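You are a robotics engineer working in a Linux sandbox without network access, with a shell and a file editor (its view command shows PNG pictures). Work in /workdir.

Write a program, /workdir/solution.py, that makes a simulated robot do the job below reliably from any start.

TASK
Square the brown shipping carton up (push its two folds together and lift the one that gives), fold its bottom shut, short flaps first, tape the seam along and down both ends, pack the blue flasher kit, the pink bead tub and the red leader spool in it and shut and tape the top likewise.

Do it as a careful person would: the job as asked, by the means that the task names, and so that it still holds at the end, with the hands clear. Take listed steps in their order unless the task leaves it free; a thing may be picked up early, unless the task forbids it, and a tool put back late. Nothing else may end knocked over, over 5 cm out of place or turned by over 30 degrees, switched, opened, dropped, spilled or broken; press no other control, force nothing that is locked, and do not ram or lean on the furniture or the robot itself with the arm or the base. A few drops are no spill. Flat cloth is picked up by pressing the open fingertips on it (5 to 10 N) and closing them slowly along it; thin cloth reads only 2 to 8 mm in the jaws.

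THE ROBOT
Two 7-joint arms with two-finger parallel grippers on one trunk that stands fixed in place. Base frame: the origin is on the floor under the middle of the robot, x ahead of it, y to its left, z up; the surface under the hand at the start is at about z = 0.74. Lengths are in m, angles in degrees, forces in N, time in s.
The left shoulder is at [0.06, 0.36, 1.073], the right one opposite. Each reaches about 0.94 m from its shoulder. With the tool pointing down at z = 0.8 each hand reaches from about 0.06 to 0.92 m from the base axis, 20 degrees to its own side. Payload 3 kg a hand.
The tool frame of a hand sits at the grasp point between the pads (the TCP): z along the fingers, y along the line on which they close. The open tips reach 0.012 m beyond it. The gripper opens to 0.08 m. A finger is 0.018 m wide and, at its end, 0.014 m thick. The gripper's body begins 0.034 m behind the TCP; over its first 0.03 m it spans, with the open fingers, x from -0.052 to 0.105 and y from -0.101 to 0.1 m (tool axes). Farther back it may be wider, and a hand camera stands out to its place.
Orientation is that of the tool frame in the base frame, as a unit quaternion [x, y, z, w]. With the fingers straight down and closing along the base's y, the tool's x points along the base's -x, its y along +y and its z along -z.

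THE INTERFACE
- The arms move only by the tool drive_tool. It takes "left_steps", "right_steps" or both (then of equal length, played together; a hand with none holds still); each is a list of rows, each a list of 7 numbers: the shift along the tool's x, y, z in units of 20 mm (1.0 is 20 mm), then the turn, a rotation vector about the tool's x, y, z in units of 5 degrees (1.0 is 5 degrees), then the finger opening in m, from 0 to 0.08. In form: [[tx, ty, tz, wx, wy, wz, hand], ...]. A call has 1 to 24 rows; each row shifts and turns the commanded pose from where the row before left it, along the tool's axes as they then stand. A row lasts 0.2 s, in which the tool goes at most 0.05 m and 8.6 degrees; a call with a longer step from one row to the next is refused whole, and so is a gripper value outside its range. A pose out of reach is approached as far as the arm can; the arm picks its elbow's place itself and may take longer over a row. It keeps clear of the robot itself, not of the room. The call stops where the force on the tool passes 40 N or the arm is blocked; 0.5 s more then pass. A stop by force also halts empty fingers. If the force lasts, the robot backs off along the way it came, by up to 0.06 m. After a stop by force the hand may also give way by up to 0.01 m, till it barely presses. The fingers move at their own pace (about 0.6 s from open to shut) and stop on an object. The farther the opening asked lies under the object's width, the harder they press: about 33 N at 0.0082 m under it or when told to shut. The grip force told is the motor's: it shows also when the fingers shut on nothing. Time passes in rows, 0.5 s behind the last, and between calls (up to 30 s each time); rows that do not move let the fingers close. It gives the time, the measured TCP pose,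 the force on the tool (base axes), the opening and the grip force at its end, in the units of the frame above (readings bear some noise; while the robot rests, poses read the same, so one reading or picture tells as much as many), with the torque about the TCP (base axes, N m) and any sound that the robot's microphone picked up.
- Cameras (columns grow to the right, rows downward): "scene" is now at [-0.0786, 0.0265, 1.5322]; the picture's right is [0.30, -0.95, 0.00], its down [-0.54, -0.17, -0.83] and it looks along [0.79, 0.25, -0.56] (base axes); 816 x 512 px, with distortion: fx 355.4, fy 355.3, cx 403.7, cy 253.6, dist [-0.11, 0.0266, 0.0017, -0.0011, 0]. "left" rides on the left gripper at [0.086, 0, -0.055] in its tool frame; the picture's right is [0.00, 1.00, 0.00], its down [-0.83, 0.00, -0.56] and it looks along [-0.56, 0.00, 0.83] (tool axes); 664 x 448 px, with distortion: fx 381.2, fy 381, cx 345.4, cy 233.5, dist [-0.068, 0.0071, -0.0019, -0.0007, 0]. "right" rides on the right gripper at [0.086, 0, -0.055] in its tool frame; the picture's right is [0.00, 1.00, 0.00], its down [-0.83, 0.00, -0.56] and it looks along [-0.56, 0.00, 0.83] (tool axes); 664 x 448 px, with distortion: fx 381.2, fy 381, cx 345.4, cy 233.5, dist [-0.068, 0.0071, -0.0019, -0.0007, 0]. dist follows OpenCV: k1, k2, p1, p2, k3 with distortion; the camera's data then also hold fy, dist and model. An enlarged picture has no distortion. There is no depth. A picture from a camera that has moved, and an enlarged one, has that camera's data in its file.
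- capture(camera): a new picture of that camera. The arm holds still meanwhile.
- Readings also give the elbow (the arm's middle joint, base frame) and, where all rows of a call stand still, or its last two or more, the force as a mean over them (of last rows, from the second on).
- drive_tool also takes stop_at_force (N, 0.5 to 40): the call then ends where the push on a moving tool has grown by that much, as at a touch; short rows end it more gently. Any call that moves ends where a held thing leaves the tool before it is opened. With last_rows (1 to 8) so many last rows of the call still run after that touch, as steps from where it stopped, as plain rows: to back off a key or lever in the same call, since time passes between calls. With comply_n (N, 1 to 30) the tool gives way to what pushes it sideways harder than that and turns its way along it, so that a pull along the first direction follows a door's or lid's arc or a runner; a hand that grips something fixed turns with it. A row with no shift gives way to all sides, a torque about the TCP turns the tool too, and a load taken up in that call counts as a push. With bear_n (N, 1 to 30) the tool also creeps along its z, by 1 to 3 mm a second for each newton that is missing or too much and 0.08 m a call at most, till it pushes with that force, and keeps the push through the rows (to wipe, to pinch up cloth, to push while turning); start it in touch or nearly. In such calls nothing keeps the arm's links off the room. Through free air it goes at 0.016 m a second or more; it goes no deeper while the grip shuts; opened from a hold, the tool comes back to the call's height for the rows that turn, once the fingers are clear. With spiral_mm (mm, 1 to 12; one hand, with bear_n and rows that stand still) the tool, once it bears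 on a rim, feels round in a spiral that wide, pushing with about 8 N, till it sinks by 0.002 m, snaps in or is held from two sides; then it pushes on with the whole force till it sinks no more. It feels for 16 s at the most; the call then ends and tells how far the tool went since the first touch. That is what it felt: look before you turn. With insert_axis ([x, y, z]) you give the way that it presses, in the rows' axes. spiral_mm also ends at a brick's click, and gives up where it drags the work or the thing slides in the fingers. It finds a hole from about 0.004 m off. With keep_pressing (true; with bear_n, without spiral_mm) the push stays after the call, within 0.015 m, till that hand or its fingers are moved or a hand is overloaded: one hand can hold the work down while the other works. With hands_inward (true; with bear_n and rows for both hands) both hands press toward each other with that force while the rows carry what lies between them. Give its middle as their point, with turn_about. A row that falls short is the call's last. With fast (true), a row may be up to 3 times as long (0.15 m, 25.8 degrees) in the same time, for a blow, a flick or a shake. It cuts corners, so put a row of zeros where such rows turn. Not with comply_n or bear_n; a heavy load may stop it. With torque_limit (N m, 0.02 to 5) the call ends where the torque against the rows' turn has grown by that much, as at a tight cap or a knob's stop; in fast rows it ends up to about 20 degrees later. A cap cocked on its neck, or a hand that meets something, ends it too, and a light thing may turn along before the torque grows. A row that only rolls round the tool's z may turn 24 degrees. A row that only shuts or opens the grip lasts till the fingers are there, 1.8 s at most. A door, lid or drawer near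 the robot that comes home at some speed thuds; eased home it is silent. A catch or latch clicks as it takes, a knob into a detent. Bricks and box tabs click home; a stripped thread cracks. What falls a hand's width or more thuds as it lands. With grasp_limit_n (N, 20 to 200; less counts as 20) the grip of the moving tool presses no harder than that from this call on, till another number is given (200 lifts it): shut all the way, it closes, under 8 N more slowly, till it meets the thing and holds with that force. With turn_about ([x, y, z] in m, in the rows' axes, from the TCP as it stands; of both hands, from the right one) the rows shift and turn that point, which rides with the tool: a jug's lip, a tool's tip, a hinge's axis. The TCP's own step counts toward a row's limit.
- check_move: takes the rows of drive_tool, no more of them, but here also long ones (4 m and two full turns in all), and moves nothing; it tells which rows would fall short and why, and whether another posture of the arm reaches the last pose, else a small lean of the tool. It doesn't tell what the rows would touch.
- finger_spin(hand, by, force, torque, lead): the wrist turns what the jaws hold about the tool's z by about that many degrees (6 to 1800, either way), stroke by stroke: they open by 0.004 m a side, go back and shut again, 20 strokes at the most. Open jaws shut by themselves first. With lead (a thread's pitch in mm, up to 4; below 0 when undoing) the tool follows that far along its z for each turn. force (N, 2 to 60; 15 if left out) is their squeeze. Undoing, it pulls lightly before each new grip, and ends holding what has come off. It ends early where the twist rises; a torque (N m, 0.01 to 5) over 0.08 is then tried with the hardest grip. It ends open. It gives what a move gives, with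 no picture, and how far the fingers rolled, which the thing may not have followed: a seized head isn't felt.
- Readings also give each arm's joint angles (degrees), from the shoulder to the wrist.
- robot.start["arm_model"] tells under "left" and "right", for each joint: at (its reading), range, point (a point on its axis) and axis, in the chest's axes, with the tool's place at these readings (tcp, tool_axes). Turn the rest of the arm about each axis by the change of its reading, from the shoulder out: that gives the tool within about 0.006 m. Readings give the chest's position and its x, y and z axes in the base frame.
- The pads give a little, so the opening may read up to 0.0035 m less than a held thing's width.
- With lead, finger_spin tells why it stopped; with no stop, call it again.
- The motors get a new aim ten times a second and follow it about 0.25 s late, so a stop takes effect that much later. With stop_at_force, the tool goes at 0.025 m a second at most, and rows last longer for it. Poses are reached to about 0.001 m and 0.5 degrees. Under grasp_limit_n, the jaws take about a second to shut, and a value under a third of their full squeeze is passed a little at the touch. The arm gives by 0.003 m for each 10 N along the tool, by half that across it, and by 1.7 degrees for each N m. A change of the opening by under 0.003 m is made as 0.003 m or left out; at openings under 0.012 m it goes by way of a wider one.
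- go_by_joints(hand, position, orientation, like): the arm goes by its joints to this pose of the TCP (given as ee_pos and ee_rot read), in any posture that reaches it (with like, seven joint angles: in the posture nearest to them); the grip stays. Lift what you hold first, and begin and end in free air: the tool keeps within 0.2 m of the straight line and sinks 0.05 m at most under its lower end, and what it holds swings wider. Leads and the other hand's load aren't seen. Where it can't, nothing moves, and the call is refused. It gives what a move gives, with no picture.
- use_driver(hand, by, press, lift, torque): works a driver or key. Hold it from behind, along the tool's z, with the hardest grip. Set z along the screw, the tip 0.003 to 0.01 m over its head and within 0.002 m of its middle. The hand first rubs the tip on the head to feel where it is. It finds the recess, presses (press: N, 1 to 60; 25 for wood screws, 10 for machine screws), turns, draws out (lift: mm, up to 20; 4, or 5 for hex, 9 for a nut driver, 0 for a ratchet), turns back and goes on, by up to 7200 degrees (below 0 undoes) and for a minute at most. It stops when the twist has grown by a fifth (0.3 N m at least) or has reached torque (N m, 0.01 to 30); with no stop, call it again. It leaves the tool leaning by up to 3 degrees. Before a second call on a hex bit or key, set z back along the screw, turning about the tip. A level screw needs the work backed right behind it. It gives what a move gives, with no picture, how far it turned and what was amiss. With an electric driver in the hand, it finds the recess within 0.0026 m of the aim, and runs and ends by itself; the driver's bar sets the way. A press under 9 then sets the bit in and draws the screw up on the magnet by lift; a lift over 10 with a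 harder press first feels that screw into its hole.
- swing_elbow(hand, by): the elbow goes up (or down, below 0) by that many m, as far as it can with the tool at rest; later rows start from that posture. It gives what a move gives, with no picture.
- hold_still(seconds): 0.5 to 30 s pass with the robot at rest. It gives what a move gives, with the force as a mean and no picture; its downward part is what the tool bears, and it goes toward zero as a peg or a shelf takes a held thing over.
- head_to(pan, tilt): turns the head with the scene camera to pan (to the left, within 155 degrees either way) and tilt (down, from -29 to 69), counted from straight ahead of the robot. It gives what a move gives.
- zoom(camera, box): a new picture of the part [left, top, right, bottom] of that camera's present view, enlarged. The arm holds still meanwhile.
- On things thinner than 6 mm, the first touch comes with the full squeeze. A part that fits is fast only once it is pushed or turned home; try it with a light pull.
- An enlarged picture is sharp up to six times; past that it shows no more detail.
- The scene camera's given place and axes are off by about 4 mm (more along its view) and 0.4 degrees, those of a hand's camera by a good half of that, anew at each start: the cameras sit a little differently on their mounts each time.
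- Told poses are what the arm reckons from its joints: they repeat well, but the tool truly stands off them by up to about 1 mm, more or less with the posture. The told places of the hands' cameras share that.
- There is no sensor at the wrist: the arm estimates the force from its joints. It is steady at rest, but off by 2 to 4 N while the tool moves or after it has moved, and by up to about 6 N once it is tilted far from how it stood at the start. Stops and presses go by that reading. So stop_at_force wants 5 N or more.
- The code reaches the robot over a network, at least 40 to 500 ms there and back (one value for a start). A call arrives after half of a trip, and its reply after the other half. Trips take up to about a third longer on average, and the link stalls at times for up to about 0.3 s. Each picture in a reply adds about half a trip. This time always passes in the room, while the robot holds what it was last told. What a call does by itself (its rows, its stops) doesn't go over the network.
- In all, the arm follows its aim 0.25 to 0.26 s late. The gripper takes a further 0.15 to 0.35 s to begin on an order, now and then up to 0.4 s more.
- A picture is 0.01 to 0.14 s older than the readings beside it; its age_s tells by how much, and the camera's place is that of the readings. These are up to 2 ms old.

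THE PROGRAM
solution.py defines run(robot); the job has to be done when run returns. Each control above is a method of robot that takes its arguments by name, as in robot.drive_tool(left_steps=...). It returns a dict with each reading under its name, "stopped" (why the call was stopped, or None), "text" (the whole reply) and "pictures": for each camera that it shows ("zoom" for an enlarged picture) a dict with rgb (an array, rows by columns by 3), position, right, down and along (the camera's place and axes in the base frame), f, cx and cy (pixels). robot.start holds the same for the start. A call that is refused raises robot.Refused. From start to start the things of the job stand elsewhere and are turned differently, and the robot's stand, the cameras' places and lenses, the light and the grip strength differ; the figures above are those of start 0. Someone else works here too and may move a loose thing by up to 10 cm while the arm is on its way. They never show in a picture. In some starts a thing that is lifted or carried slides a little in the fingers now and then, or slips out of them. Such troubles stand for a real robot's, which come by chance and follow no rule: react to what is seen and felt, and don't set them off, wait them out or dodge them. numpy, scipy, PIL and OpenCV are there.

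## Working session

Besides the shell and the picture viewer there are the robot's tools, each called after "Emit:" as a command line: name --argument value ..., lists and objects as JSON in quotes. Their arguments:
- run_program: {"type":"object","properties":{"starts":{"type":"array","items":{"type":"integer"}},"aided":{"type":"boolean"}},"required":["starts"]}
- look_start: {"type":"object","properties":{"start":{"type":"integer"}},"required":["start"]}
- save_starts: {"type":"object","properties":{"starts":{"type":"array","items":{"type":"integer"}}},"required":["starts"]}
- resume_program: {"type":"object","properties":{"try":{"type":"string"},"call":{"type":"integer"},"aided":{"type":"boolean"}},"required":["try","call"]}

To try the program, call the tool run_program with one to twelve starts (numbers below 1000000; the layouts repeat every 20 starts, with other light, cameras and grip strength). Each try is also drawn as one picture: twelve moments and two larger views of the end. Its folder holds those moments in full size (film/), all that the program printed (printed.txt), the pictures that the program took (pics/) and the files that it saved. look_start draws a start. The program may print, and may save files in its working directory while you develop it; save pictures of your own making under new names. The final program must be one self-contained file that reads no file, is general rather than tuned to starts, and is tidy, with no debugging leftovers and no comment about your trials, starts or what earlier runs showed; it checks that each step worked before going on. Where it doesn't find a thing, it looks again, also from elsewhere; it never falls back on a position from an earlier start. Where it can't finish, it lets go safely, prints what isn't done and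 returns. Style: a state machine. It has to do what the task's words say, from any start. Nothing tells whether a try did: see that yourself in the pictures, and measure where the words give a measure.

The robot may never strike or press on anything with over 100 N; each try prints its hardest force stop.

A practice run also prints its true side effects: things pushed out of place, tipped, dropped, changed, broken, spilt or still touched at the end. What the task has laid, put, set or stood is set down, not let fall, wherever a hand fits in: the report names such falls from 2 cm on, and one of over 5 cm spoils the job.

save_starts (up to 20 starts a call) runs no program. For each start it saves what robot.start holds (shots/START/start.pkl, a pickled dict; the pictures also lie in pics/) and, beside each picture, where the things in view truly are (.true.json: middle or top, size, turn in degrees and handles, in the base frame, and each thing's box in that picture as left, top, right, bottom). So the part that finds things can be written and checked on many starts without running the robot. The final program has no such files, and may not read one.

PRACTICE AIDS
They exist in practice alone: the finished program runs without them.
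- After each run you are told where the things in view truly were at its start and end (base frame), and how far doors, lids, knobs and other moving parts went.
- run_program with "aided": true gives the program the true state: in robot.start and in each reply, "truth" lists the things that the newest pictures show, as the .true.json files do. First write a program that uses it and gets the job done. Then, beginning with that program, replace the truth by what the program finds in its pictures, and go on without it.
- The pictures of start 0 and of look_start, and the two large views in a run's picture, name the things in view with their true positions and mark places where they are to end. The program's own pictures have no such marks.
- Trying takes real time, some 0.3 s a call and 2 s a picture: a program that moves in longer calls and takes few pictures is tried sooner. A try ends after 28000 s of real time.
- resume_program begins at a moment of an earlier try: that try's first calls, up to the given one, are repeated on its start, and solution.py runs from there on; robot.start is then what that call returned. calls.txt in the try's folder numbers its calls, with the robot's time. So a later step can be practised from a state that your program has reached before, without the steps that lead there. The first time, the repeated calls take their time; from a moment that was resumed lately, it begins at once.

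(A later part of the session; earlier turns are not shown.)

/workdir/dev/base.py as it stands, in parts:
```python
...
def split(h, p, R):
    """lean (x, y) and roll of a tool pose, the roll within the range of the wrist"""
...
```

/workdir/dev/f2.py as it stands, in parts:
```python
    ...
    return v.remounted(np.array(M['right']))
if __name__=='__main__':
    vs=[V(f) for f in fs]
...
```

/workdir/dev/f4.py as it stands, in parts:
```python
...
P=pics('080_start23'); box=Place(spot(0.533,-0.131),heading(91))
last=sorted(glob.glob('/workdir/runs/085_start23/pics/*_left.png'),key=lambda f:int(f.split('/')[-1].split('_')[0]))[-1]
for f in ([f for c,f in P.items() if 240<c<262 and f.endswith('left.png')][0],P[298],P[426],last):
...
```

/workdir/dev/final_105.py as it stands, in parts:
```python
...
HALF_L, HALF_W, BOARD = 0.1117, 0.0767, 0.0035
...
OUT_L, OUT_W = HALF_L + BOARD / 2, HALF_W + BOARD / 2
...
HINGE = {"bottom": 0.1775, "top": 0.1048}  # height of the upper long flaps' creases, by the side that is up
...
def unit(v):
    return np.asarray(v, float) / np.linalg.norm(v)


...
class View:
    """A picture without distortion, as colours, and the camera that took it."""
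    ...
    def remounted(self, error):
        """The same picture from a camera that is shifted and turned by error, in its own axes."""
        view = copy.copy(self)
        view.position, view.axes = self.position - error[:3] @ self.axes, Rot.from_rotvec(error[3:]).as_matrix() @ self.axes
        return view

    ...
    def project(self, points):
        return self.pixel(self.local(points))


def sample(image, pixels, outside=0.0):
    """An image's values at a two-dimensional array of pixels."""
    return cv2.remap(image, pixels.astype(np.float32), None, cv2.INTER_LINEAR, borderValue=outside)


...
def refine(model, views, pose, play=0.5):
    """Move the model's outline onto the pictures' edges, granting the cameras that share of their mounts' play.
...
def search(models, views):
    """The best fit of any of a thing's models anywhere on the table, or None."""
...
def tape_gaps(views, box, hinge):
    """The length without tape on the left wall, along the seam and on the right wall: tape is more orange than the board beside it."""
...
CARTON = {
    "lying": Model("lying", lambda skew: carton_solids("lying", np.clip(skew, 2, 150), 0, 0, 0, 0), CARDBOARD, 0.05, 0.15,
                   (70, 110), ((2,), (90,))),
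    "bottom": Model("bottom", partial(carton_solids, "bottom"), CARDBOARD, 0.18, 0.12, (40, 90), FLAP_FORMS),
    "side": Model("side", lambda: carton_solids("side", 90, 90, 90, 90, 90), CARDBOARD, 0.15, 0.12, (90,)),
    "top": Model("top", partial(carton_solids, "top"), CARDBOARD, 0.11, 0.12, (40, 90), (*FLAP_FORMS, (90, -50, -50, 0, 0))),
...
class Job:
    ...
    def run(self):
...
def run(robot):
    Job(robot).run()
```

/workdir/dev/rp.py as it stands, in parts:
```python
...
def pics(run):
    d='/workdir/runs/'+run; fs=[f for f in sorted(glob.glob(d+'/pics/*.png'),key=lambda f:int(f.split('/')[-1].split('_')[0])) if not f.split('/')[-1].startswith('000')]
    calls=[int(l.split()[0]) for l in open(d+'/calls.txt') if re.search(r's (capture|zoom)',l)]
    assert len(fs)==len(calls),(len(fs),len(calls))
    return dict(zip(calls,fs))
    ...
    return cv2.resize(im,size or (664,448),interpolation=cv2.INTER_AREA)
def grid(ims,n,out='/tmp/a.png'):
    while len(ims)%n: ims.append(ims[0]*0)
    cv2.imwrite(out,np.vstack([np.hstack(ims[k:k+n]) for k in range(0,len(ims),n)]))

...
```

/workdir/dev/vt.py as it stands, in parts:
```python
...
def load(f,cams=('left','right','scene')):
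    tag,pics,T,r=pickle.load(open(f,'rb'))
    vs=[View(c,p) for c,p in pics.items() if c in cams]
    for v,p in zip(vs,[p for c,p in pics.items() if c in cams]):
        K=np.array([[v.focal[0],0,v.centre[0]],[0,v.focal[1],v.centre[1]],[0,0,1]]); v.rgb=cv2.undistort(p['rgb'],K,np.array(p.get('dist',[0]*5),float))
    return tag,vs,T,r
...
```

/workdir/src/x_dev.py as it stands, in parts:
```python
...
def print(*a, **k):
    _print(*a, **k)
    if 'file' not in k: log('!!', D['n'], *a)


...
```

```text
truly, parts that move: brown shipping carton back top flap turns from 90 (shut) to 0 (open) degrees: 0 at the start, -88.3 to 90.3 on the way, 90.3 at the end; brown shipping carton back wall turns from 90 (shut) to 0 (open) degrees: 178 at the start, 45 to 178 on the way, 91.2 at the end; brown shipping carton back bottom flap turns from 90 (shut) to 0 (open) degrees: 0 at the start, 0 to 90.3 on the way, 90 at the end; brown shipping carton front top flap turns from 90 (shut) to 0 (open) degrees: 0 at the start, -89.8 to 90.3 on the way, 90.2 at the end; brown shipping carton left top flap turns from 90 (shut) to 0 (open) degrees: 0 at the start, 0 to 109.4 on the way, 90 at the end; brown shipping carton left wall turns from 90 (shut) to 0 (open) degrees: 2 at the start, 2 to 135 on the way, 88.8 at the end; brown shipping carton front bottom flap turns from 90 (shut) to 0 (open) degrees: 0 at the start, 0 to 90.3 on the way, 90 at the end; brown shipping carton left bottom flap turns from 90 (shut) to 0 (open) degrees: 0 at the start, 0 to 108 on the way, 89.7 at the end
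pack: the thing is no longer where it was
The carton is packed and taped.

start 52: the program ran to its end; ended at 1137 s after 457 calls; force stops 0; side effects: none; picture: runs/105_start52/film.png
truly, at the start (base frame, m): brown shipping carton middle [0.491, -0.055, 0.742], turned -77.0 degrees; blue flasher kit middle [0.632, 0.137, 0.755], turned -178.0 degrees; brown shipping carton inside top [0.448, -0.065, 0.818], turned -77.0 degrees; pink bead tub middle [0.503, 0.194, 0.757], turned -90.0 degrees; red leader spool middle [0.404, 0.161, 0.756], turned -105.0 degrees; brown shipping carton back wall middle [0.526, -0.2, 0.751], turned to 178.0 degrees (shut 90.0, open 0.0); brown shipping carton back bottom flap middle [0.44, -0.221, 0.751], turned to 0.0 degrees (shut 90.0, open 0.0); brown shipping carton back top flap middle [0.612, -0.18, 0.751], turned to 0.0 degrees (shut 90.0, open 0.0); brown shipping carton left wall middle [0.483, -0.02, 0.748], turned to 2.0 degrees (shut 90.0, open 0.0); brown shipping carton front bottom flap middle [0.405, -0.075, 0.742], turned to 0.0 degrees (shut 90.0, open 0.0); brown shipping carton left bottom flap middle [0.401, -0.04, 0.748], turned to 0.0 degrees (shut 90.0, open 0.0); brown shipping carton front top flap middle [0.578, -0.034, 0.742], turned to 0.0 degrees (shut 90.0, open 0.0); brown shipping carton left top flap middle [0.566, -0.001, 0.748], turned to 0.0 degrees (shut 90.0, open 0.0); red tape gun middle [0.546, -0.404, 0.769], turned 7.0 degrees; carton leaflet middle [0.827, -0.12, 0.873], turned -91.0 degrees
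truly, at the end (base frame, m): brown shipping carton middle [0.527, -0.134, 0.792], turned -90.0 degrees; red tape gun middle [0.545, -0.405, 0.769], turned 7.0 degrees; brown shipping carton right top flap middle [0.451, -0.208, 0.839], turned to 89.9 degrees (shut 90.0, open 0.0); brown shipping carton right wall middle [0.451, -0.247, 0.792], turned to 90.0 degrees (shut 90.0, open 0.0); brown shipping carton left top flap middle [0.449, -0.061, 0.839], turned to 89.9 degrees (shut 90.0, open 0.0); brown shipping carton front top flap middle [0.489, -0.134, 0.843], turned to 90.3 degrees (shut 90.0, open 0.0); brown shipping carton back top flap middle [0.411, -0.135, 0.843], turned to 90.3 degrees (shut 90.0, open 0.0); brown shipping carton left wall middle [0.449, -0.023, 0.792], turned to 90.0 degrees (shut 90.0, open 0.0); brown shipping carton back wall middle [0.373, -0.135, 0.792], turned to 90.0 degrees (shut 90.0, open 0.0); orange club t-shirt middle [0.739, -0.636, 0.779], its own corners (two of the hem, then the upper outer ends) [[0.642, -0.652, 0.746], [0.731, -0.669, 0.746], [0.812, -0.7, 0.745], [0.703, -0.555, 0.745]], the middle of its top edge [0.838, -0.599, 0.755], 21% lying open; shirt basket middle [0.74, -0.64, 0.772], turned -90.0 degrees
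truly, parts that move: brown shipping carton back wall turns from 90 (shut) to 0 (open) degrees: 178 at the start, 45 to 178 on the way, 90 at the end; brown shipping carton back bottom flap turns from 90 (shut) to 0 (open) degrees: 0 at the start, 0 to 90.3 on the way, 90 at the end; brown shipping carton back top flap turns from 90 (shut) to 0 (open) degrees: 0 at the start, -88.3 to 90.3 on the way, 90.3 at the end; brown shipping carton left wall turns from 90 (shut) to 0 (open) degrees: 2 at the start, 2 to 135 on the way, 90 at the end; brown shipping carton front bottom flap turns from 90 (shut) to 0 (open) degrees: 0 at the start, 0 to 90.3 on the way, 90 at the end; brown shipping carton left bottom flap turns from 90 (shut) to 0 (open) degrees: 0 at the start, 0 to 107.9 on the way, 89.7 at the end; brown shipping carton front top flap turns from 90 (shut) to 0 (open) degrees: 0 at the start, -89 to 90.3 on the way, 90.3 at the end; brown shipping carton left top flap turns from 90 (shut) to 0 (open) degrees: 0 at the start, 0 to 108.1 on the way, 89.9 at the end
The carton is packed and taped.

start 55: the program ran to its end; ended at 1005 s after 458 calls; force stops 0; side effects: none; picture: runs/105_start55/film.png
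truly, at the start (base frame, m): brown shipping carton middle [0.523, -0.04, 0.742], turned -93.0 degrees; blue flasher kit middle [0.646, 0.173, 0.755], turned -111.0 degrees; brown shipping carton inside top [0.479, -0.038, 0.818], turned -93.0 degrees; pink bead tub middle [0.552, 0.199, 0.757], turned -81.0 degrees; red leader spool middle [0.389, 0.128, 0.756], turned -87.0 degrees; brown shipping carton back top flap middle [0.605, -0.194, 0.751], turned to 0.0 degrees (shut 90.0, open 0.0); brown shipping carton back wall middle [0.516, -0.19, 0.751], turned to 178.0 degrees (shut 90.0, open 0.0); brown shipping carton front top flap middle [0.612, -0.044, 0.742], turned to 0.0 degrees (shut 90.0, open 0.0); brown shipping carton back bottom flap middle [0.427, -0.186, 0.751], turned to 0.0 degrees (shut 90.0, open 0.0); red tape gun middle [0.488, -0.431, 0.769], turned 6.0 degrees; brown shipping carton left top flap middle [0.61, -0.009, 0.748], turned to 0.0 degrees (shut 90.0, open 0.0); carton leaflet middle [0.875, -0.047, 0.873], turned -92.0 degrees; brown shipping carton left wall middle [0.525, -0.005, 0.748], turned to 2.0 degrees (shut 90.0, open 0.0); brown shipping carton front bottom flap middle [0.435, -0.036, 0.742], turned to 0.0 degrees (shut 90.0, open 0.0); brown shipping carton left bottom flap middle [0.44, -0.001, 0.748], turned to 0.0 degrees (shut 90.0, open 0.0)
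truly, at the end (base frame, m): brown shipping carton middle [0.527, -0.163, 0.792], turned -90.0 degrees; red tape gun middle [0.486, -0.435, 0.769], turned 6.0 degrees; brown shipping carton right top flap middle [0.45, -0.238, 0.839], turned to 90.0 degrees (shut 90.0, open 0.0); brown shipping carton right wall middle [0.45, -0.276, 0.792], turned to 89.7 degrees (shut 90.0, open 0.0); brown shipping carton back top flap middle [0.411, -0.165, 0.843], turned to 90.3 degrees (shut 90.0, open 0.0); brown shipping carton left top flap middle [0.449, -0.09, 0.839], turned to 90.0 degrees (shut 90.0, open 0.0); brown shipping carton front top flap middle [0.488, -0.163, 0.843], turned to 90.3 degrees (shut 90.0, open 0.0); brown shipping carton right bottom flap middle [0.45, -0.238, 0.745], turned to 89.7 degrees (shut 90.0, open 0.0); brown shipping carton left wall middle [0.449, -0.052, 0.792], turned to 89.7 degrees (shut 90.0, open 0.0); brown shipping carton back wall middle [0.373, -0.165, 0.792], turned to 90.3 degrees (shut 90.0, open 0.0)
truly, parts that move: brown shipping carton back top flap turns from 90 (shut) to 0 (open) degrees: 0 at the start, -87.9 to 90.3 on the way, 90.3 at the end; brown shipping carton back wall turns from 90 (shut) to 0 (open) degrees: 178 at the start, 45 to 178 on the way, 90.3 at the end; brown shipping carton front top flap turns from 90 (shut) to 0 (open) degrees: 0 at the start, -88.3 to 90.3 on the way, 90.3 at the end; brown shipping carton back bottom flap turns from 90 (shut) to 0 (open) degrees: 0 at the start, 0 to 90.3 on the way, 90 at the end; brown shipping carton left top flap turns from 90 (shut) to 0 (open) degrees: 0 at the start, 0 to 110.8 on the way, 90 at the end; brown shipping carton left wall turns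 from 90 (shut) to 0 (open) degrees: 2 at the start, 2 to 135 on the way, 89.7 at the end; brown shipping carton front bottom flap turns from 90 (shut) to 0 (open) degrees: 0 at the start, 0 to 90.3 on the way, 90 at the end; brown shipping carton left bottom flap turns from 90 (shut) to 0 (open) degrees: 0 at the start, 0 to 109.7 on the way, 89.7 at the end
The carton is packed and taped.

start 57: the program ran to its end; ended at 961 s after 454 calls; force stops 0; side effects: none; picture: runs/105_start57/film.png
truly, at the start (base frame, m): brown shipping carton middle [0.396, 0.057, 0.742], turned -85.0 degrees; blue flasher kit middle [0.603, 0.257, 0.755], turned 66.0 degrees; brown shipping carton inside top [0.351, 0.052, 0.818], turned -85.0 degrees; pink bead tub middle [0.501, 0.281, 0.757], turned -123.0 degrees; red leader spool middle [0.378, 0.29, 0.756], turned -84.0 degrees; brown shipping carton back wall middle [0.41, -0.093, 0.751], turned to 178.0 degrees (shut 90.0, open 0.0); brown shipping carton back top flap middle [0.498, -0.084, 0.751], turned to 0.0 degrees (shut 90.0, open 0.0); brown shipping carton back bottom flap middle [0.321, -0.101, 0.751], turned to 0.0 degrees (shut 90.0, open 0.0); brown shipping carton left wall middle [0.393, 0.092, 0.748], turned to 2.0 degrees (shut 90.0, open 0.0); brown shipping carton front top flap middle [0.484, 0.065, 0.742], turned to 0.0 degrees (shut 90.0, open 0.0); brown shipping carton front bottom flap middle [0.307, 0.048, 0.742], turned to 0.0 degrees (shut 90.0, open 0.0); brown shipping carton left top flap middle [0.477, 0.099, 0.748], turned to 0.0 degrees (shut 90.0, open 0.0); brown shipping carton left bottom flap middle [0.308, 0.084, 0.748], turned to 0.0 degrees (shut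 90.0, open 0.0); red tape gun middle [0.491, -0.301, 0.769], turned 18.0 degrees
truly, at the end (base frame, m): brown shipping carton middle [0.529, -0.029, 0.792], turned -90.0 degrees; red tape gun middle [0.49, -0.299, 0.769], turned 18.0 degrees; brown shipping carton right top flap middle [0.452, -0.103, 0.839], turned to 90.0 degrees (shut 90.0, open 0.0); brown shipping carton right wall middle [0.452, -0.141, 0.792], turned to 90.1 degrees (shut 90.0, open 0.0); brown shipping carton left top flap middle [0.452, 0.044, 0.839], turned to 90.0 degrees (shut 90.0, open 0.0); brown shipping carton left wall middle [0.452, 0.083, 0.792], turned to 90.1 degrees (shut 90.0, open 0.0); brown shipping carton back top flap middle [0.413, -0.029, 0.843], turned to 90.3 degrees (shut 90.0, open 0.0); brown shipping carton front top flap middle [0.491, -0.029, 0.843], turned to 90.3 degrees (shut 90.0, open 0.0); brown shipping carton back wall middle [0.375, -0.029, 0.792], turned to 89.9 degrees (shut 90.0, open 0.0); orange club t-shirt middle [0.689, -0.536, 0.779], its own corners (two of the hem, then the upper outer ends) [[0.592, -0.552, 0.746], [0.681, -0.569, 0.746], [0.762, -0.6, 0.745], [0.653, -0.455, 0.745]], the middle of its top edge [0.788, -0.499, 0.755], 21% lying open; brown shipping carton back bottom flap middle [0.413, -0.029, 0.742], turned to 90.0 degrees (shut 90.0, open 0.0); shirt basket middle [0.69, -0.54, 0.772], turned -90.0 degrees
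truly, parts that move: brown shipping carton back wall turns from 90 (shut) to 0 (open) degrees: 178 at the start, 45 to 178 on the way, 89.9 at the end; brown shipping carton back top flap turns from 90 (shut) to 0 (open) degrees: 0 at the start, -87.7 to 90.3 on the way, 90.3 at the end; brown shipping carton back bottom flap turns from 90 (shut) to 0 (open) degrees: 0 at the start, 0 to 90.3 on the way, 90 at the end; brown shipping carton left wall turns from 90 (shut) to 0 (open) degrees: 2 at the start, 2 to 135 on the way, 90.1 at the end; brown shipping carton front top flap turns from 90 (shut) to 0 (open) degrees: 0 at the start, -87.1 to 90.3 on the way, 90.3 at the end; brown shipping carton front bottom flap turns from 90 (shut) to 0 (open) degrees: 0 at the start, 0 to 90.3 on the way, 90 at the end; brown shipping carton left top flap turns from 90 (shut) to 0 (open) degrees: 0 at the start, 0 to 107.6 on the way, 90 at the end; brown shipping carton left bottom flap turns from 90 (shut) to 0 (open) degrees: 0 at the start, 0 to 112.2 on the way, 89.7 at the end
The carton is packed and taped.
```

```bash
cd /workdir/dev; cat > verify.py <<'E'
"""verify.py run...: per run, bottom tape (left, top, right), inside, top tape (left, top, right), rectified."""
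import sys; from rp import *
def V(f):
    p=json.load(open(f[:-4]+'.json')); p['rgb']=cv2.imread(f)[:,:,::-1]; v=View(f[:-4].split('_')[-1].replace('zoom','scene'),p)
    K=np.array([[p['f'],0,p['cx']],[0,p.get('fy',p['f']),p['cy']],[0,0,1]]); v.bgr=cv2.undistort(cv2.imread(f),K,np.array(p.get('dist',[0]*5),float)); return v
def rect(v,o,a,b,la,lb,px=1/900):
    g=o+np.arange(-la,la,px)[None,:,None]*a+np.arange(*lb,px)[:,None,None]*b
    return cv2.remap(v.bgr,v.project(g).astype(np.float32),None,cv2.INTER_LINEAR)
def faces(vs,seen,h):
    box=seen.place; top=h+BOARD/2; out=[]; L=[]
    _,_,err=refine(seen.model,vs,seen.pose,1.0); vs=[v.remounted(err[v.camera]) for v in vs]
    for n,o,a,b,la,lb in((box.u,box(OUT_L,0,top),box.w,-Z,.05,(-.01,.12)),(Z,box(0,0,top),-box.u,-box.w,.125,(-.065,.065)),(-box.u,box(-OUT_L,0,top),-box.w,-Z,.05,(-.01,.12))):
        v=max(vs,key=lambda v:n@unit(v.position-o)); out.append(rect(v,o,a,b,la,lb)[:117])
        if n[2]==0:
            d=np.arange(0.008,0.098,0.001); pts=np.array([o-k*Z for k in d])+np.array([-.008,.008,-.05,.05])[:,None,None]*box.w
            og=sample((v.chroma@[1,-1]).astype(np.float32),v.project(pts)); ok=og[:2].min(0)>np.median(og[2:])+.25
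            L.append(int(1000*d[np.argmin(ok)]) if not ok.all() else 99)
    return np.hstack(out),L,max(tape_gaps(vs,box,h))
def one(run):
    P=pics(run); cs=sorted(P); zs=[c for c in cs if P[c].endswith('zoom.png')]
    tri=lambda c:[V(P[k]) for k in (c-2,c-1,c)]
    prev=None
    for k,c in enumerate(zs[7:],7):
        s=search([CARTON['bottom'],CARTON['side']],tri(c))
        if s and s.model.stance=='side' and prev: break
        if s and s.model.stance=='bottom': prev=(c,s)
    b,Lb,gb=faces(tri(prev[0]),prev[1],HINGE['bottom'])
    t,Lt,gt=faces(tri(zs[-1]),search([CARTON['top']],tri(zs[-1])),HINGE['top'])
    lone=[c for c in cs if P[c].endswith('left.png') and c+2 not in zs]
    ins=cv2.resize(cv2.imread(P[lone[-1]])[40:360,120:560],(161,117),interpolation=cv2.INTER_AREA)
    im=np.hstack([b,ins,t]); cv2.putText(im,run[-2:],(2,112),0,.5,(255,255,255),1)
    return im,(run,'bottom ends mm',Lb,'gap',gb,'top ends mm',Lt,'gap',gt)
if __name__=='__main__':
    from multiprocessing import Pool
    r=Pool(4).map(one,sys.argv[1:])
    for _,t in r: print(*t)
    cv2.imwrite('/tmp/a.png',np.vstack([im for im,_ in r]))
E
cp ../dev/final_105.py /tmp/f.py; OMP_NUM_THREADS=1 timeout 550 python3 verify.py $(cd ../runs; ls -d 105_*)
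```

```text
105_start40 bottom ends mm [63, 62] gap 0.0 top ends mm [99, 99] gap 0.0
105_start43 bottom ends mm [63, 64] gap 0.0 top ends mm [99, 99] gap 0.0
105_start44 bottom ends mm [62, 61] gap 0.0 top ends mm [99, 99] gap 0.0
105_start48 bottom ends mm [62, 64] gap 0.0 top ends mm [99, 99] gap 0.0
105_start50 bottom ends mm [63, 62] gap 0.0 top ends mm [99, 99] gap 0.0
105_start51 bottom ends mm [63, 64] gap 0.0 top ends mm [99, 99] gap 0.0
105_start52 bottom ends mm [63, 63] gap 0.0 top ends mm [99, 99] gap 0.0
105_start53 bottom ends mm [63, 63] gap 0.0 top ends mm [99, 99] gap 0.0
105_start54 bottom ends mm [61, 63] gap 0.0 top ends mm [99, 99] gap 0.0
105_start55 bottom ends mm [61, 64] gap 0.0 top ends mm [99, 99] gap 0.0
105_start56 bottom ends mm [64, 63] gap 0.0 top ends mm [99, 99] gap 0.0
105_start57 bottom ends mm [62, 64] gap 0.0 top ends mm [99, 99] gap 0.0
```

View /tmp/a.png

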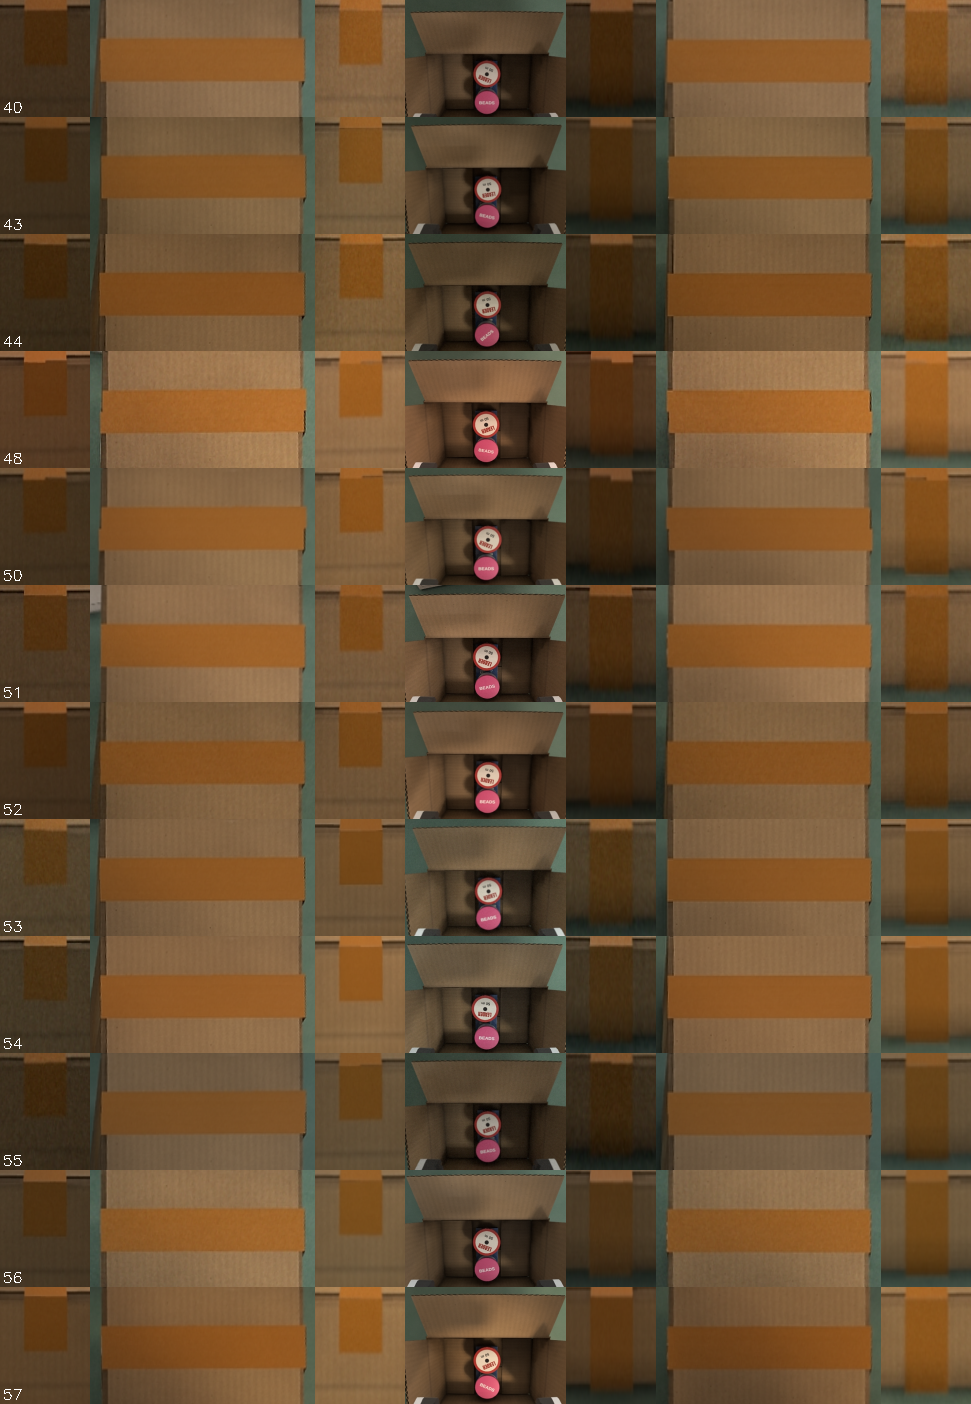

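```bash
cd /workdir; sed -n 44,112p runs/105_start43/calls.txt | awk '{printf "%s %s %s%s; ", $1,$2,$4,($5?" "$5" "$6:"")}'; echo; sed -n 44,80p runs/105_start40/calls.txt | awk '{printf "%s %s %s; ", $1,$2,$4}'; echo; grep -l "open_up: " runs/*/printed.txt; grep -h "open_up: " runs/0[7-9]*/printed.txt runs/1*/printed.txt | cut -c1-120
```

```text
44 74.4 capture; 45 74.9 capture; 46 75.4 zoom; 47 81.2 drive_tool; 48 83.6 drive_tool; 49 86.1 drive_tool; 50 88.1 drive_tool; 51 93.7 drive_tool; 52 97.3 drive_tool; 53 98.9 drive_tool; 54 100.2 drive_tool; 55 101.5 drive_tool; 56 103.0 drive_tool; 57 104.2 drive_tool; 58 106.4 drive_tool; 59 109.2 go_by_joints; 60 112.9 go_by_joints; 61 113.2 capture; 62 113.7 capture; 63 114.2 zoom; 64 119.0 drive_tool; 65 121.4 drive_tool; 66 123.5 drive_tool; 67 124.5 drive_tool; 68 129.3 drive_tool; 69 131.0 drive_tool; 70 132.2 drive_tool; 71 133.3 drive_tool; 72 134.4 drive_tool; 73 135.5 drive_tool; 74 138.7 drive_tool; 75 142.9 drive_tool; 76 148.7 hold_still; 77 151.7 drive_tool; 78 152.9 drive_tool; 79 155.4 drive_tool; 80 157.1 go_by_joints; 81 160.9 go_by_joints; 82 161.2 capture; 83 161.7 capture; 84 162.2 zoom; 85 168.4 drive_tool; 86 169.7 drive_tool; 87 171.6 drive_tool; 88 177.2 drive_tool; 89 180.0 drive_tool; 90 181.3 drive_tool; 91 182.9 drive_tool; 92 184.2 drive_tool; 93 185.7 drive_tool; 94 189.3 go_by_joints; 95 193.4 go_by_joints; 96 193.8 capture; 97 194.3 capture; 98 194.8 zoom; 99 201.2 drive_tool; 100 202.4 drive_tool; 101 206.5 drive_tool; 102 210.3 drive_tool; 103 216.3 hold_still; 104 219.5 drive_tool; 105 220.9 drive_tool; 106 222.4 drive_tool; 107 224.9 go_by_joints; 108 227.6 go_by_joints; 109 228.0 capture; 110 228.5 capture; 111 229.0 zoom; 112 237.1 drive_tool; 
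44 67.7 go_by_joints; 45 67.8 capture; 46 68.0 capture; 47 68.2 zoom; 48 72.8 drive_tool; 49 75.0 drive_tool; 50 77.2 drive_tool; 51 79.0 drive_tool; 52 84.5 drive_tool; 53 88.0 drive_tool; 54 89.4 drive_tool; 55 90.4 drive_tool; 56 91.2 drive_tool; 57 94.2 drive_tool; 58 98.2 drive_tool; 59 103.8 hold_still; 60 106.6 drive_tool; 61 107.7 drive_tool; 62 109.9 drive_tool; 63 111.4 go_by_joints; 64 114.9 go_by_joints; 65 115.0 capture; 66 115.2 capture; 67 115.3 zoom; 68 122.1 drive_tool; 69 123.8 drive_tool; 70 125.5 drive_tool; 71 131.1 drive_tool; 72 133.7 drive_tool; 73 134.8 drive_tool; 74 136.2 drive_tool; 75 137.2 drive_tool; 76 138.4 drive_tool; 77 141.8 go_by_joints; 78 145.7 go_by_joints; 79 145.8 capture; 80 146.0 capture; 
runs/105_start43/printed.txt
open_up: stopped in row 1 (right hand): the force on the tool passed its limit at 47 N (the readings are from after the 
```

Emit:
run_program --starts '[61,62,65,66,67,69,58,59,63,68,78,64]'

```text
start 61: the program ran to its end; ended at 1178 s after 485 calls; force stops 1, the hardest at 40 N; side effects: none; picture: runs/106_start61/film.png
truly, at the start (base frame, m): brown shipping carton middle [0.445, -0.05, 0.742], turned -98.0 degrees; blue flasher kit middle [0.637, 0.155, 0.755], turned -96.0 degrees; brown shipping carton inside top [0.401, -0.044, 0.818], turned -98.0 degrees; pink bead tub middle [0.511, 0.186, 0.757], turned -106.0 degrees; red leader spool middle [0.403, 0.175, 0.756], turned -90.0 degrees; brown shipping carton back top flap middle [0.512, -0.211, 0.751], turned to 0.0 degrees (shut 90.0, open 0.0); brown shipping carton back wall middle [0.424, -0.199, 0.751], turned to 178.0 degrees (shut 90.0, open 0.0); brown shipping carton front top flap middle [0.533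, -0.063, 0.742], turned to 0.0 degrees (shut 90.0, open 0.0); red tape gun middle [0.54, -0.391, 0.769], turned 10.0 degrees; brown shipping carton left top flap middle [0.534, -0.028, 0.748], turned to 0.0 degrees (shut 90.0, open 0.0); brown shipping carton back bottom flap middle [0.336, -0.186, 0.751], turned to 0.0 degrees (shut 90.0, open 0.0); brown shipping carton left wall middle [0.45, -0.016, 0.748], turned to 2.0 degrees (shut 90.0, open 0.0); brown shipping carton front bottom flap middle [0.357, -0.038, 0.742], turned to 0.0 degrees (shut 90.0, open 0.0); brown shipping carton left bottom flap middle [0.366, -0.004, 0.748], turned to 0.0 degrees (shut 90.0, open 0.0); carton leaflet middle [0.861, -0.102, 0.873], turned -100.0 degrees
truly, at the end (base frame, m): brown shipping carton middle [0.528, -0.118, 0.792], turned -90.0 degrees; red tape gun middle [0.54, -0.39, 0.769], turned 10.0 degrees; brown shipping carton right top flap middle [0.451, -0.192, 0.839], turned to 89.9 degrees (shut 90.0, open 0.0); brown shipping carton right wall middle [0.451, -0.23, 0.792], turned to 89.9 degrees (shut 90.0, open 0.0); brown shipping carton left top flap middle [0.451, -0.045, 0.839], turned to 89.9 degrees (shut 90.0, open 0.0); brown shipping carton front top flap middle [0.49, -0.118, 0.843], turned to 90.2 degrees (shut 90.0, open 0.0); brown shipping carton left wall middle [0.451, -0.007, 0.792], turned to 89.9 degrees (shut 90.0, open 0.0); brown shipping carton back top flap middle [0.413, -0.119, 0.843], turned to 90.3 degrees (shut 90.0, open 0.0); brown shipping carton back wall middle [0.374, -0.119, 0.792], turned to 90.1 degrees (shut 90.0, open 0.0); brown shipping carton back bottom flap middle [0.413, -0.119, 0.742], turned to 90.0 degrees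 (shut 90.0, open 0.0); orange club t-shirt middle [0.739, -0.636, 0.779], its own corners (two of the hem, then the upper outer ends) [[0.642, -0.652, 0.746], [0.731, -0.669, 0.746], [0.812, -0.7, 0.745], [0.703, -0.555, 0.745]], the middle of its top edge [0.838, -0.599, 0.755], 21% lying open
truly, parts that move: brown shipping carton back top flap turns from 90 (shut) to 0 (open) degrees: 0 at the start, -88.9 to 90.3 on the way, 90.3 at the end; brown shipping carton back wall turns from 90 (shut) to 0 (open) degrees: 178 at the start, 45 to 178 on the way, 90.1 at the end; brown shipping carton front top flap turns from 90 (shut) to 0 (open) degrees: 0 at the start, -89 to 90.3 on the way, 90.2 at the end; brown shipping carton left top flap turns from 90 (shut) to 0 (open) degrees: 0 at the start, 0 to 110.9 on the way, 89.9 at the end; brown shipping carton back bottom flap turns from 90 (shut) to 0 (open) degrees: 0 at the start, 0 to 90.3 on the way, 90 at the end; brown shipping carton left wall turns from 90 (shut) to 0 (open) degrees: 2 at the start, 2 to 135 on the way, 89.9 at the end; brown shipping carton front bottom flap turns from 90 (shut) to 0 (open) degrees: 0 at the start, 0 to 90.3 on the way, 90 at the end; brown shipping carton left bottom flap turns from 90 (shut) to 0 (open) degrees: 0 at the start, 0 to 106.2 on the way, 89.7 at the end
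open_up: stopped in row 2 (right hand): the force on the tool passed its limit at 40 N (the readings are from after the stop); the commanded pose is now the measured one
pack: the thing is no longer where it was
The carton is packed and taped.

start 62: the program ran to its end; ended at 1053 s after 459 calls; force stops 0; side effects: none; picture: runs/106_start62/film.png
truly, at the start (base frame, m): brown shipping carton middle [0.551, 0.004, 0.742], turned -111.0 degrees; blue flasher kit middle [0.703, 0.173, 0.755], turned 100.0 degrees; brown shipping carton inside top [0.509, 0.02, 0.818], turned -111.0 degrees; pink bead tub middle [0.57, 0.24, 0.757], turned -69.0 degrees; red leader spool middle [0.484, 0.23, 0.756], turned -95.0 degrees; brown shipping carton back wall middle [0.496, -0.136, 0.751], turned to 178.0 degrees (shut 90.0, open 0.0); brown shipping carton back top flap middle [0.579, -0.168, 0.751], turned to 0.0 degrees (shut 90.0, open 0.0); brown shipping carton back bottom flap middle [0.414, -0.104, 0.751], turned to 0.0 degrees (shut 90.0, open 0.0); brown shipping carton front top flap middle [0.634, -0.029, 0.742], turned to 0.0 degrees (shut 90.0, open 0.0); brown shipping carton left wall middle [0.564, 0.036, 0.748], turned to 2.0 degrees (shut 90.0, open 0.0); brown shipping carton left top flap middle [0.643, 0.006, 0.748], turned to 0.0 degrees (shut 90.0, open 0.0); brown shipping carton front bottom flap middle [0.468, 0.036, 0.742], turned to 0.0 degrees (shut 90.0, open 0.0); brown shipping carton left bottom flap middle [0.484, 0.067, 0.748], turned to 0.0 degrees (shut 90.0, open 0.0); red tape gun middle [0.57, -0.35, 0.769], turned 7.0 degrees; carton leaflet middle [0.89, 0.04, 0.873], turned -83.0 degrees
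truly, at the end (base frame, m): brown shipping carton middle [0.535, -0.081, 0.792], turned -90.0 degrees; red tape gun middle [0.569, -0.352, 0.769], turned 7.0 degrees; brown shipping carton right top flap middle [0.459, -0.155, 0.839], turned to 90.0 degrees (shut 90.0, open 0.0); brown shipping carton right wall middle [0.459, -0.193, 0.792], turned to 90.0 degrees (shut 90.0, open 0.0); brown shipping carton left top flap middle [0.458, -0.008, 0.839], turned to 90.0 degrees (shut 90.0, open 0.0); brown shipping carton front top flap middle [0.497, -0.081, 0.843], turned to 90.3 degrees (shut 90.0, open 0.0); brown shipping carton left wall middle [0.458, 0.031, 0.792], turned to 90.0 degrees (shut 90.0, open 0.0); brown shipping carton back top flap middle [0.42, -0.081, 0.843], turned to 90.3 degrees (shut 90.0, open 0.0); brown shipping carton back wall middle [0.381, -0.081, 0.792], turned to 90.0 degrees (shut 90.0, open 0.0)
truly, parts that move: brown shipping carton back wall turns from 90 (shut) to 0 (open) degrees: 178 at the start, 45 to 178 on the way, 90 at the end; brown shipping carton back top flap turns from 90 (shut) to 0 (open) degrees: 0 at the start, -89.9 to 90.3 on the way, 90.3 at the end; brown shipping carton back bottom flap turns from 90 (shut) to 0 (open) degrees: 0 at the start, 0 to 90.3 on the way, 90 at the end; brown shipping carton front top flap turns from 90 (shut) to 0 (open) degrees: 0 at the start, -89.3 to 90.3 on the way, 90.3 at the end; brown shipping carton left wall turns from 90 (shut) to 0 (open) degrees: 2 at the start, 2 to 135 on the way, 90 at the end; brown shipping carton left top flap turns from 90 (shut) to 0 (open) degrees: 0 at the start, 0 to 109.2 on the way, 90 at the end; brown shipping carton front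 bottom flap turns from 90 (shut) to 0 (open) degrees: 0 at the start, 0 to 90.3 on the way, 90 at the end; brown shipping carton left bottom flap turns from 90 (shut) to 0 (open) degrees: 0 at the start, 0 to 113.3 on the way, 89.7 at the end
The carton is packed and taped.

start 65: the program ran to its end; ended at 932 s after 460 calls; force stops 0; side effects: none; picture: runs/106_start65/film.png
truly, at the start (base frame, m): brown shipping carton middle [0.52, 0.004, 0.742], turned -93.0 degrees; blue flasher kit middle [0.695, 0.195, 0.755], turned 153.0 degrees; brown shipping carton inside top [0.475, 0.007, 0.818], turned -93.0 degrees; pink bead tub middle [0.58, 0.211, 0.757], turned -99.0 degrees; red leader spool middle [0.451, 0.188, 0.756], turned -83.0 degrees; brown shipping carton back wall middle [0.51, -0.146, 0.751], turned to 178.0 degrees (shut 90.0, open 0.0); brown shipping carton back top flap middle [0.599, -0.151, 0.751], turned to 0.0 degrees (shut 90.0, open 0.0); brown shipping carton back bottom flap middle [0.422, -0.14, 0.751], turned to 0.0 degrees (shut 90.0, open 0.0); brown shipping carton front top flap middle [0.608, -0.001, 0.742], turned to 0.0 degrees (shut 90.0, open 0.0); brown shipping carton left wall middle [0.522, 0.039, 0.748], turned to 2.0 degrees (shut 90.0, open 0.0); brown shipping carton left top flap middle [0.606, 0.034, 0.748], turned to 0.0 degrees (shut 90.0, open 0.0); brown shipping carton front bottom flap middle [0.431, 0.009, 0.742], turned to 0.0 degrees (shut 90.0, open 0.0); brown shipping carton left bottom flap middle [0.437, 0.044, 0.748], turned to 0.0 degrees (shut 90.0, open 0.0); red tape gun middle [0.575, -0.359, 0.769], turned 4.0 degrees; carton leaflet middle [0.868, -0.16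, 0.873], turned -85.0 degrees
truly, at the end (base frame, m): brown shipping carton middle [0.537, -0.091, 0.792], turned -90.0 degrees; red tape gun middle [0.575, -0.362, 0.769], turned 4.0 degrees; brown shipping carton right top flap middle [0.46, -0.165, 0.839], turned to 90.0 degrees (shut 90.0, open 0.0); brown shipping carton right wall middle [0.46, -0.203, 0.792], turned to 89.9 degrees (shut 90.0, open 0.0); brown shipping carton left top flap middle [0.46, -0.018, 0.839], turned to 90.0 degrees (shut 90.0, open 0.0); brown shipping carton front top flap middle [0.499, -0.091, 0.843], turned to 90.3 degrees (shut 90.0, open 0.0); brown shipping carton back top flap middle [0.421, -0.091, 0.843], turned to 90.3 degrees (shut 90.0, open 0.0); brown shipping carton left wall middle [0.46, 0.021, 0.792], turned to 89.9 degrees (shut 90.0, open 0.0); brown shipping carton back wall middle [0.383, -0.091, 0.792], turned to 90.1 degrees (shut 90.0, open 0.0); brown shipping carton back bottom flap middle [0.421, -0.091, 0.742], turned to 90.0 degrees (shut 90.0, open 0.0); orange club t-shirt middle [0.789, -0.586, 0.779], its own corners (two of the hem, then the upper outer ends) [[0.692, -0.602, 0.746], [0.781, -0.619, 0.746], [0.862, -0.65, 0.745], [0.753, -0.505, 0.745]], the middle of its top edge [0.888, -0.549, 0.755], 21% lying open
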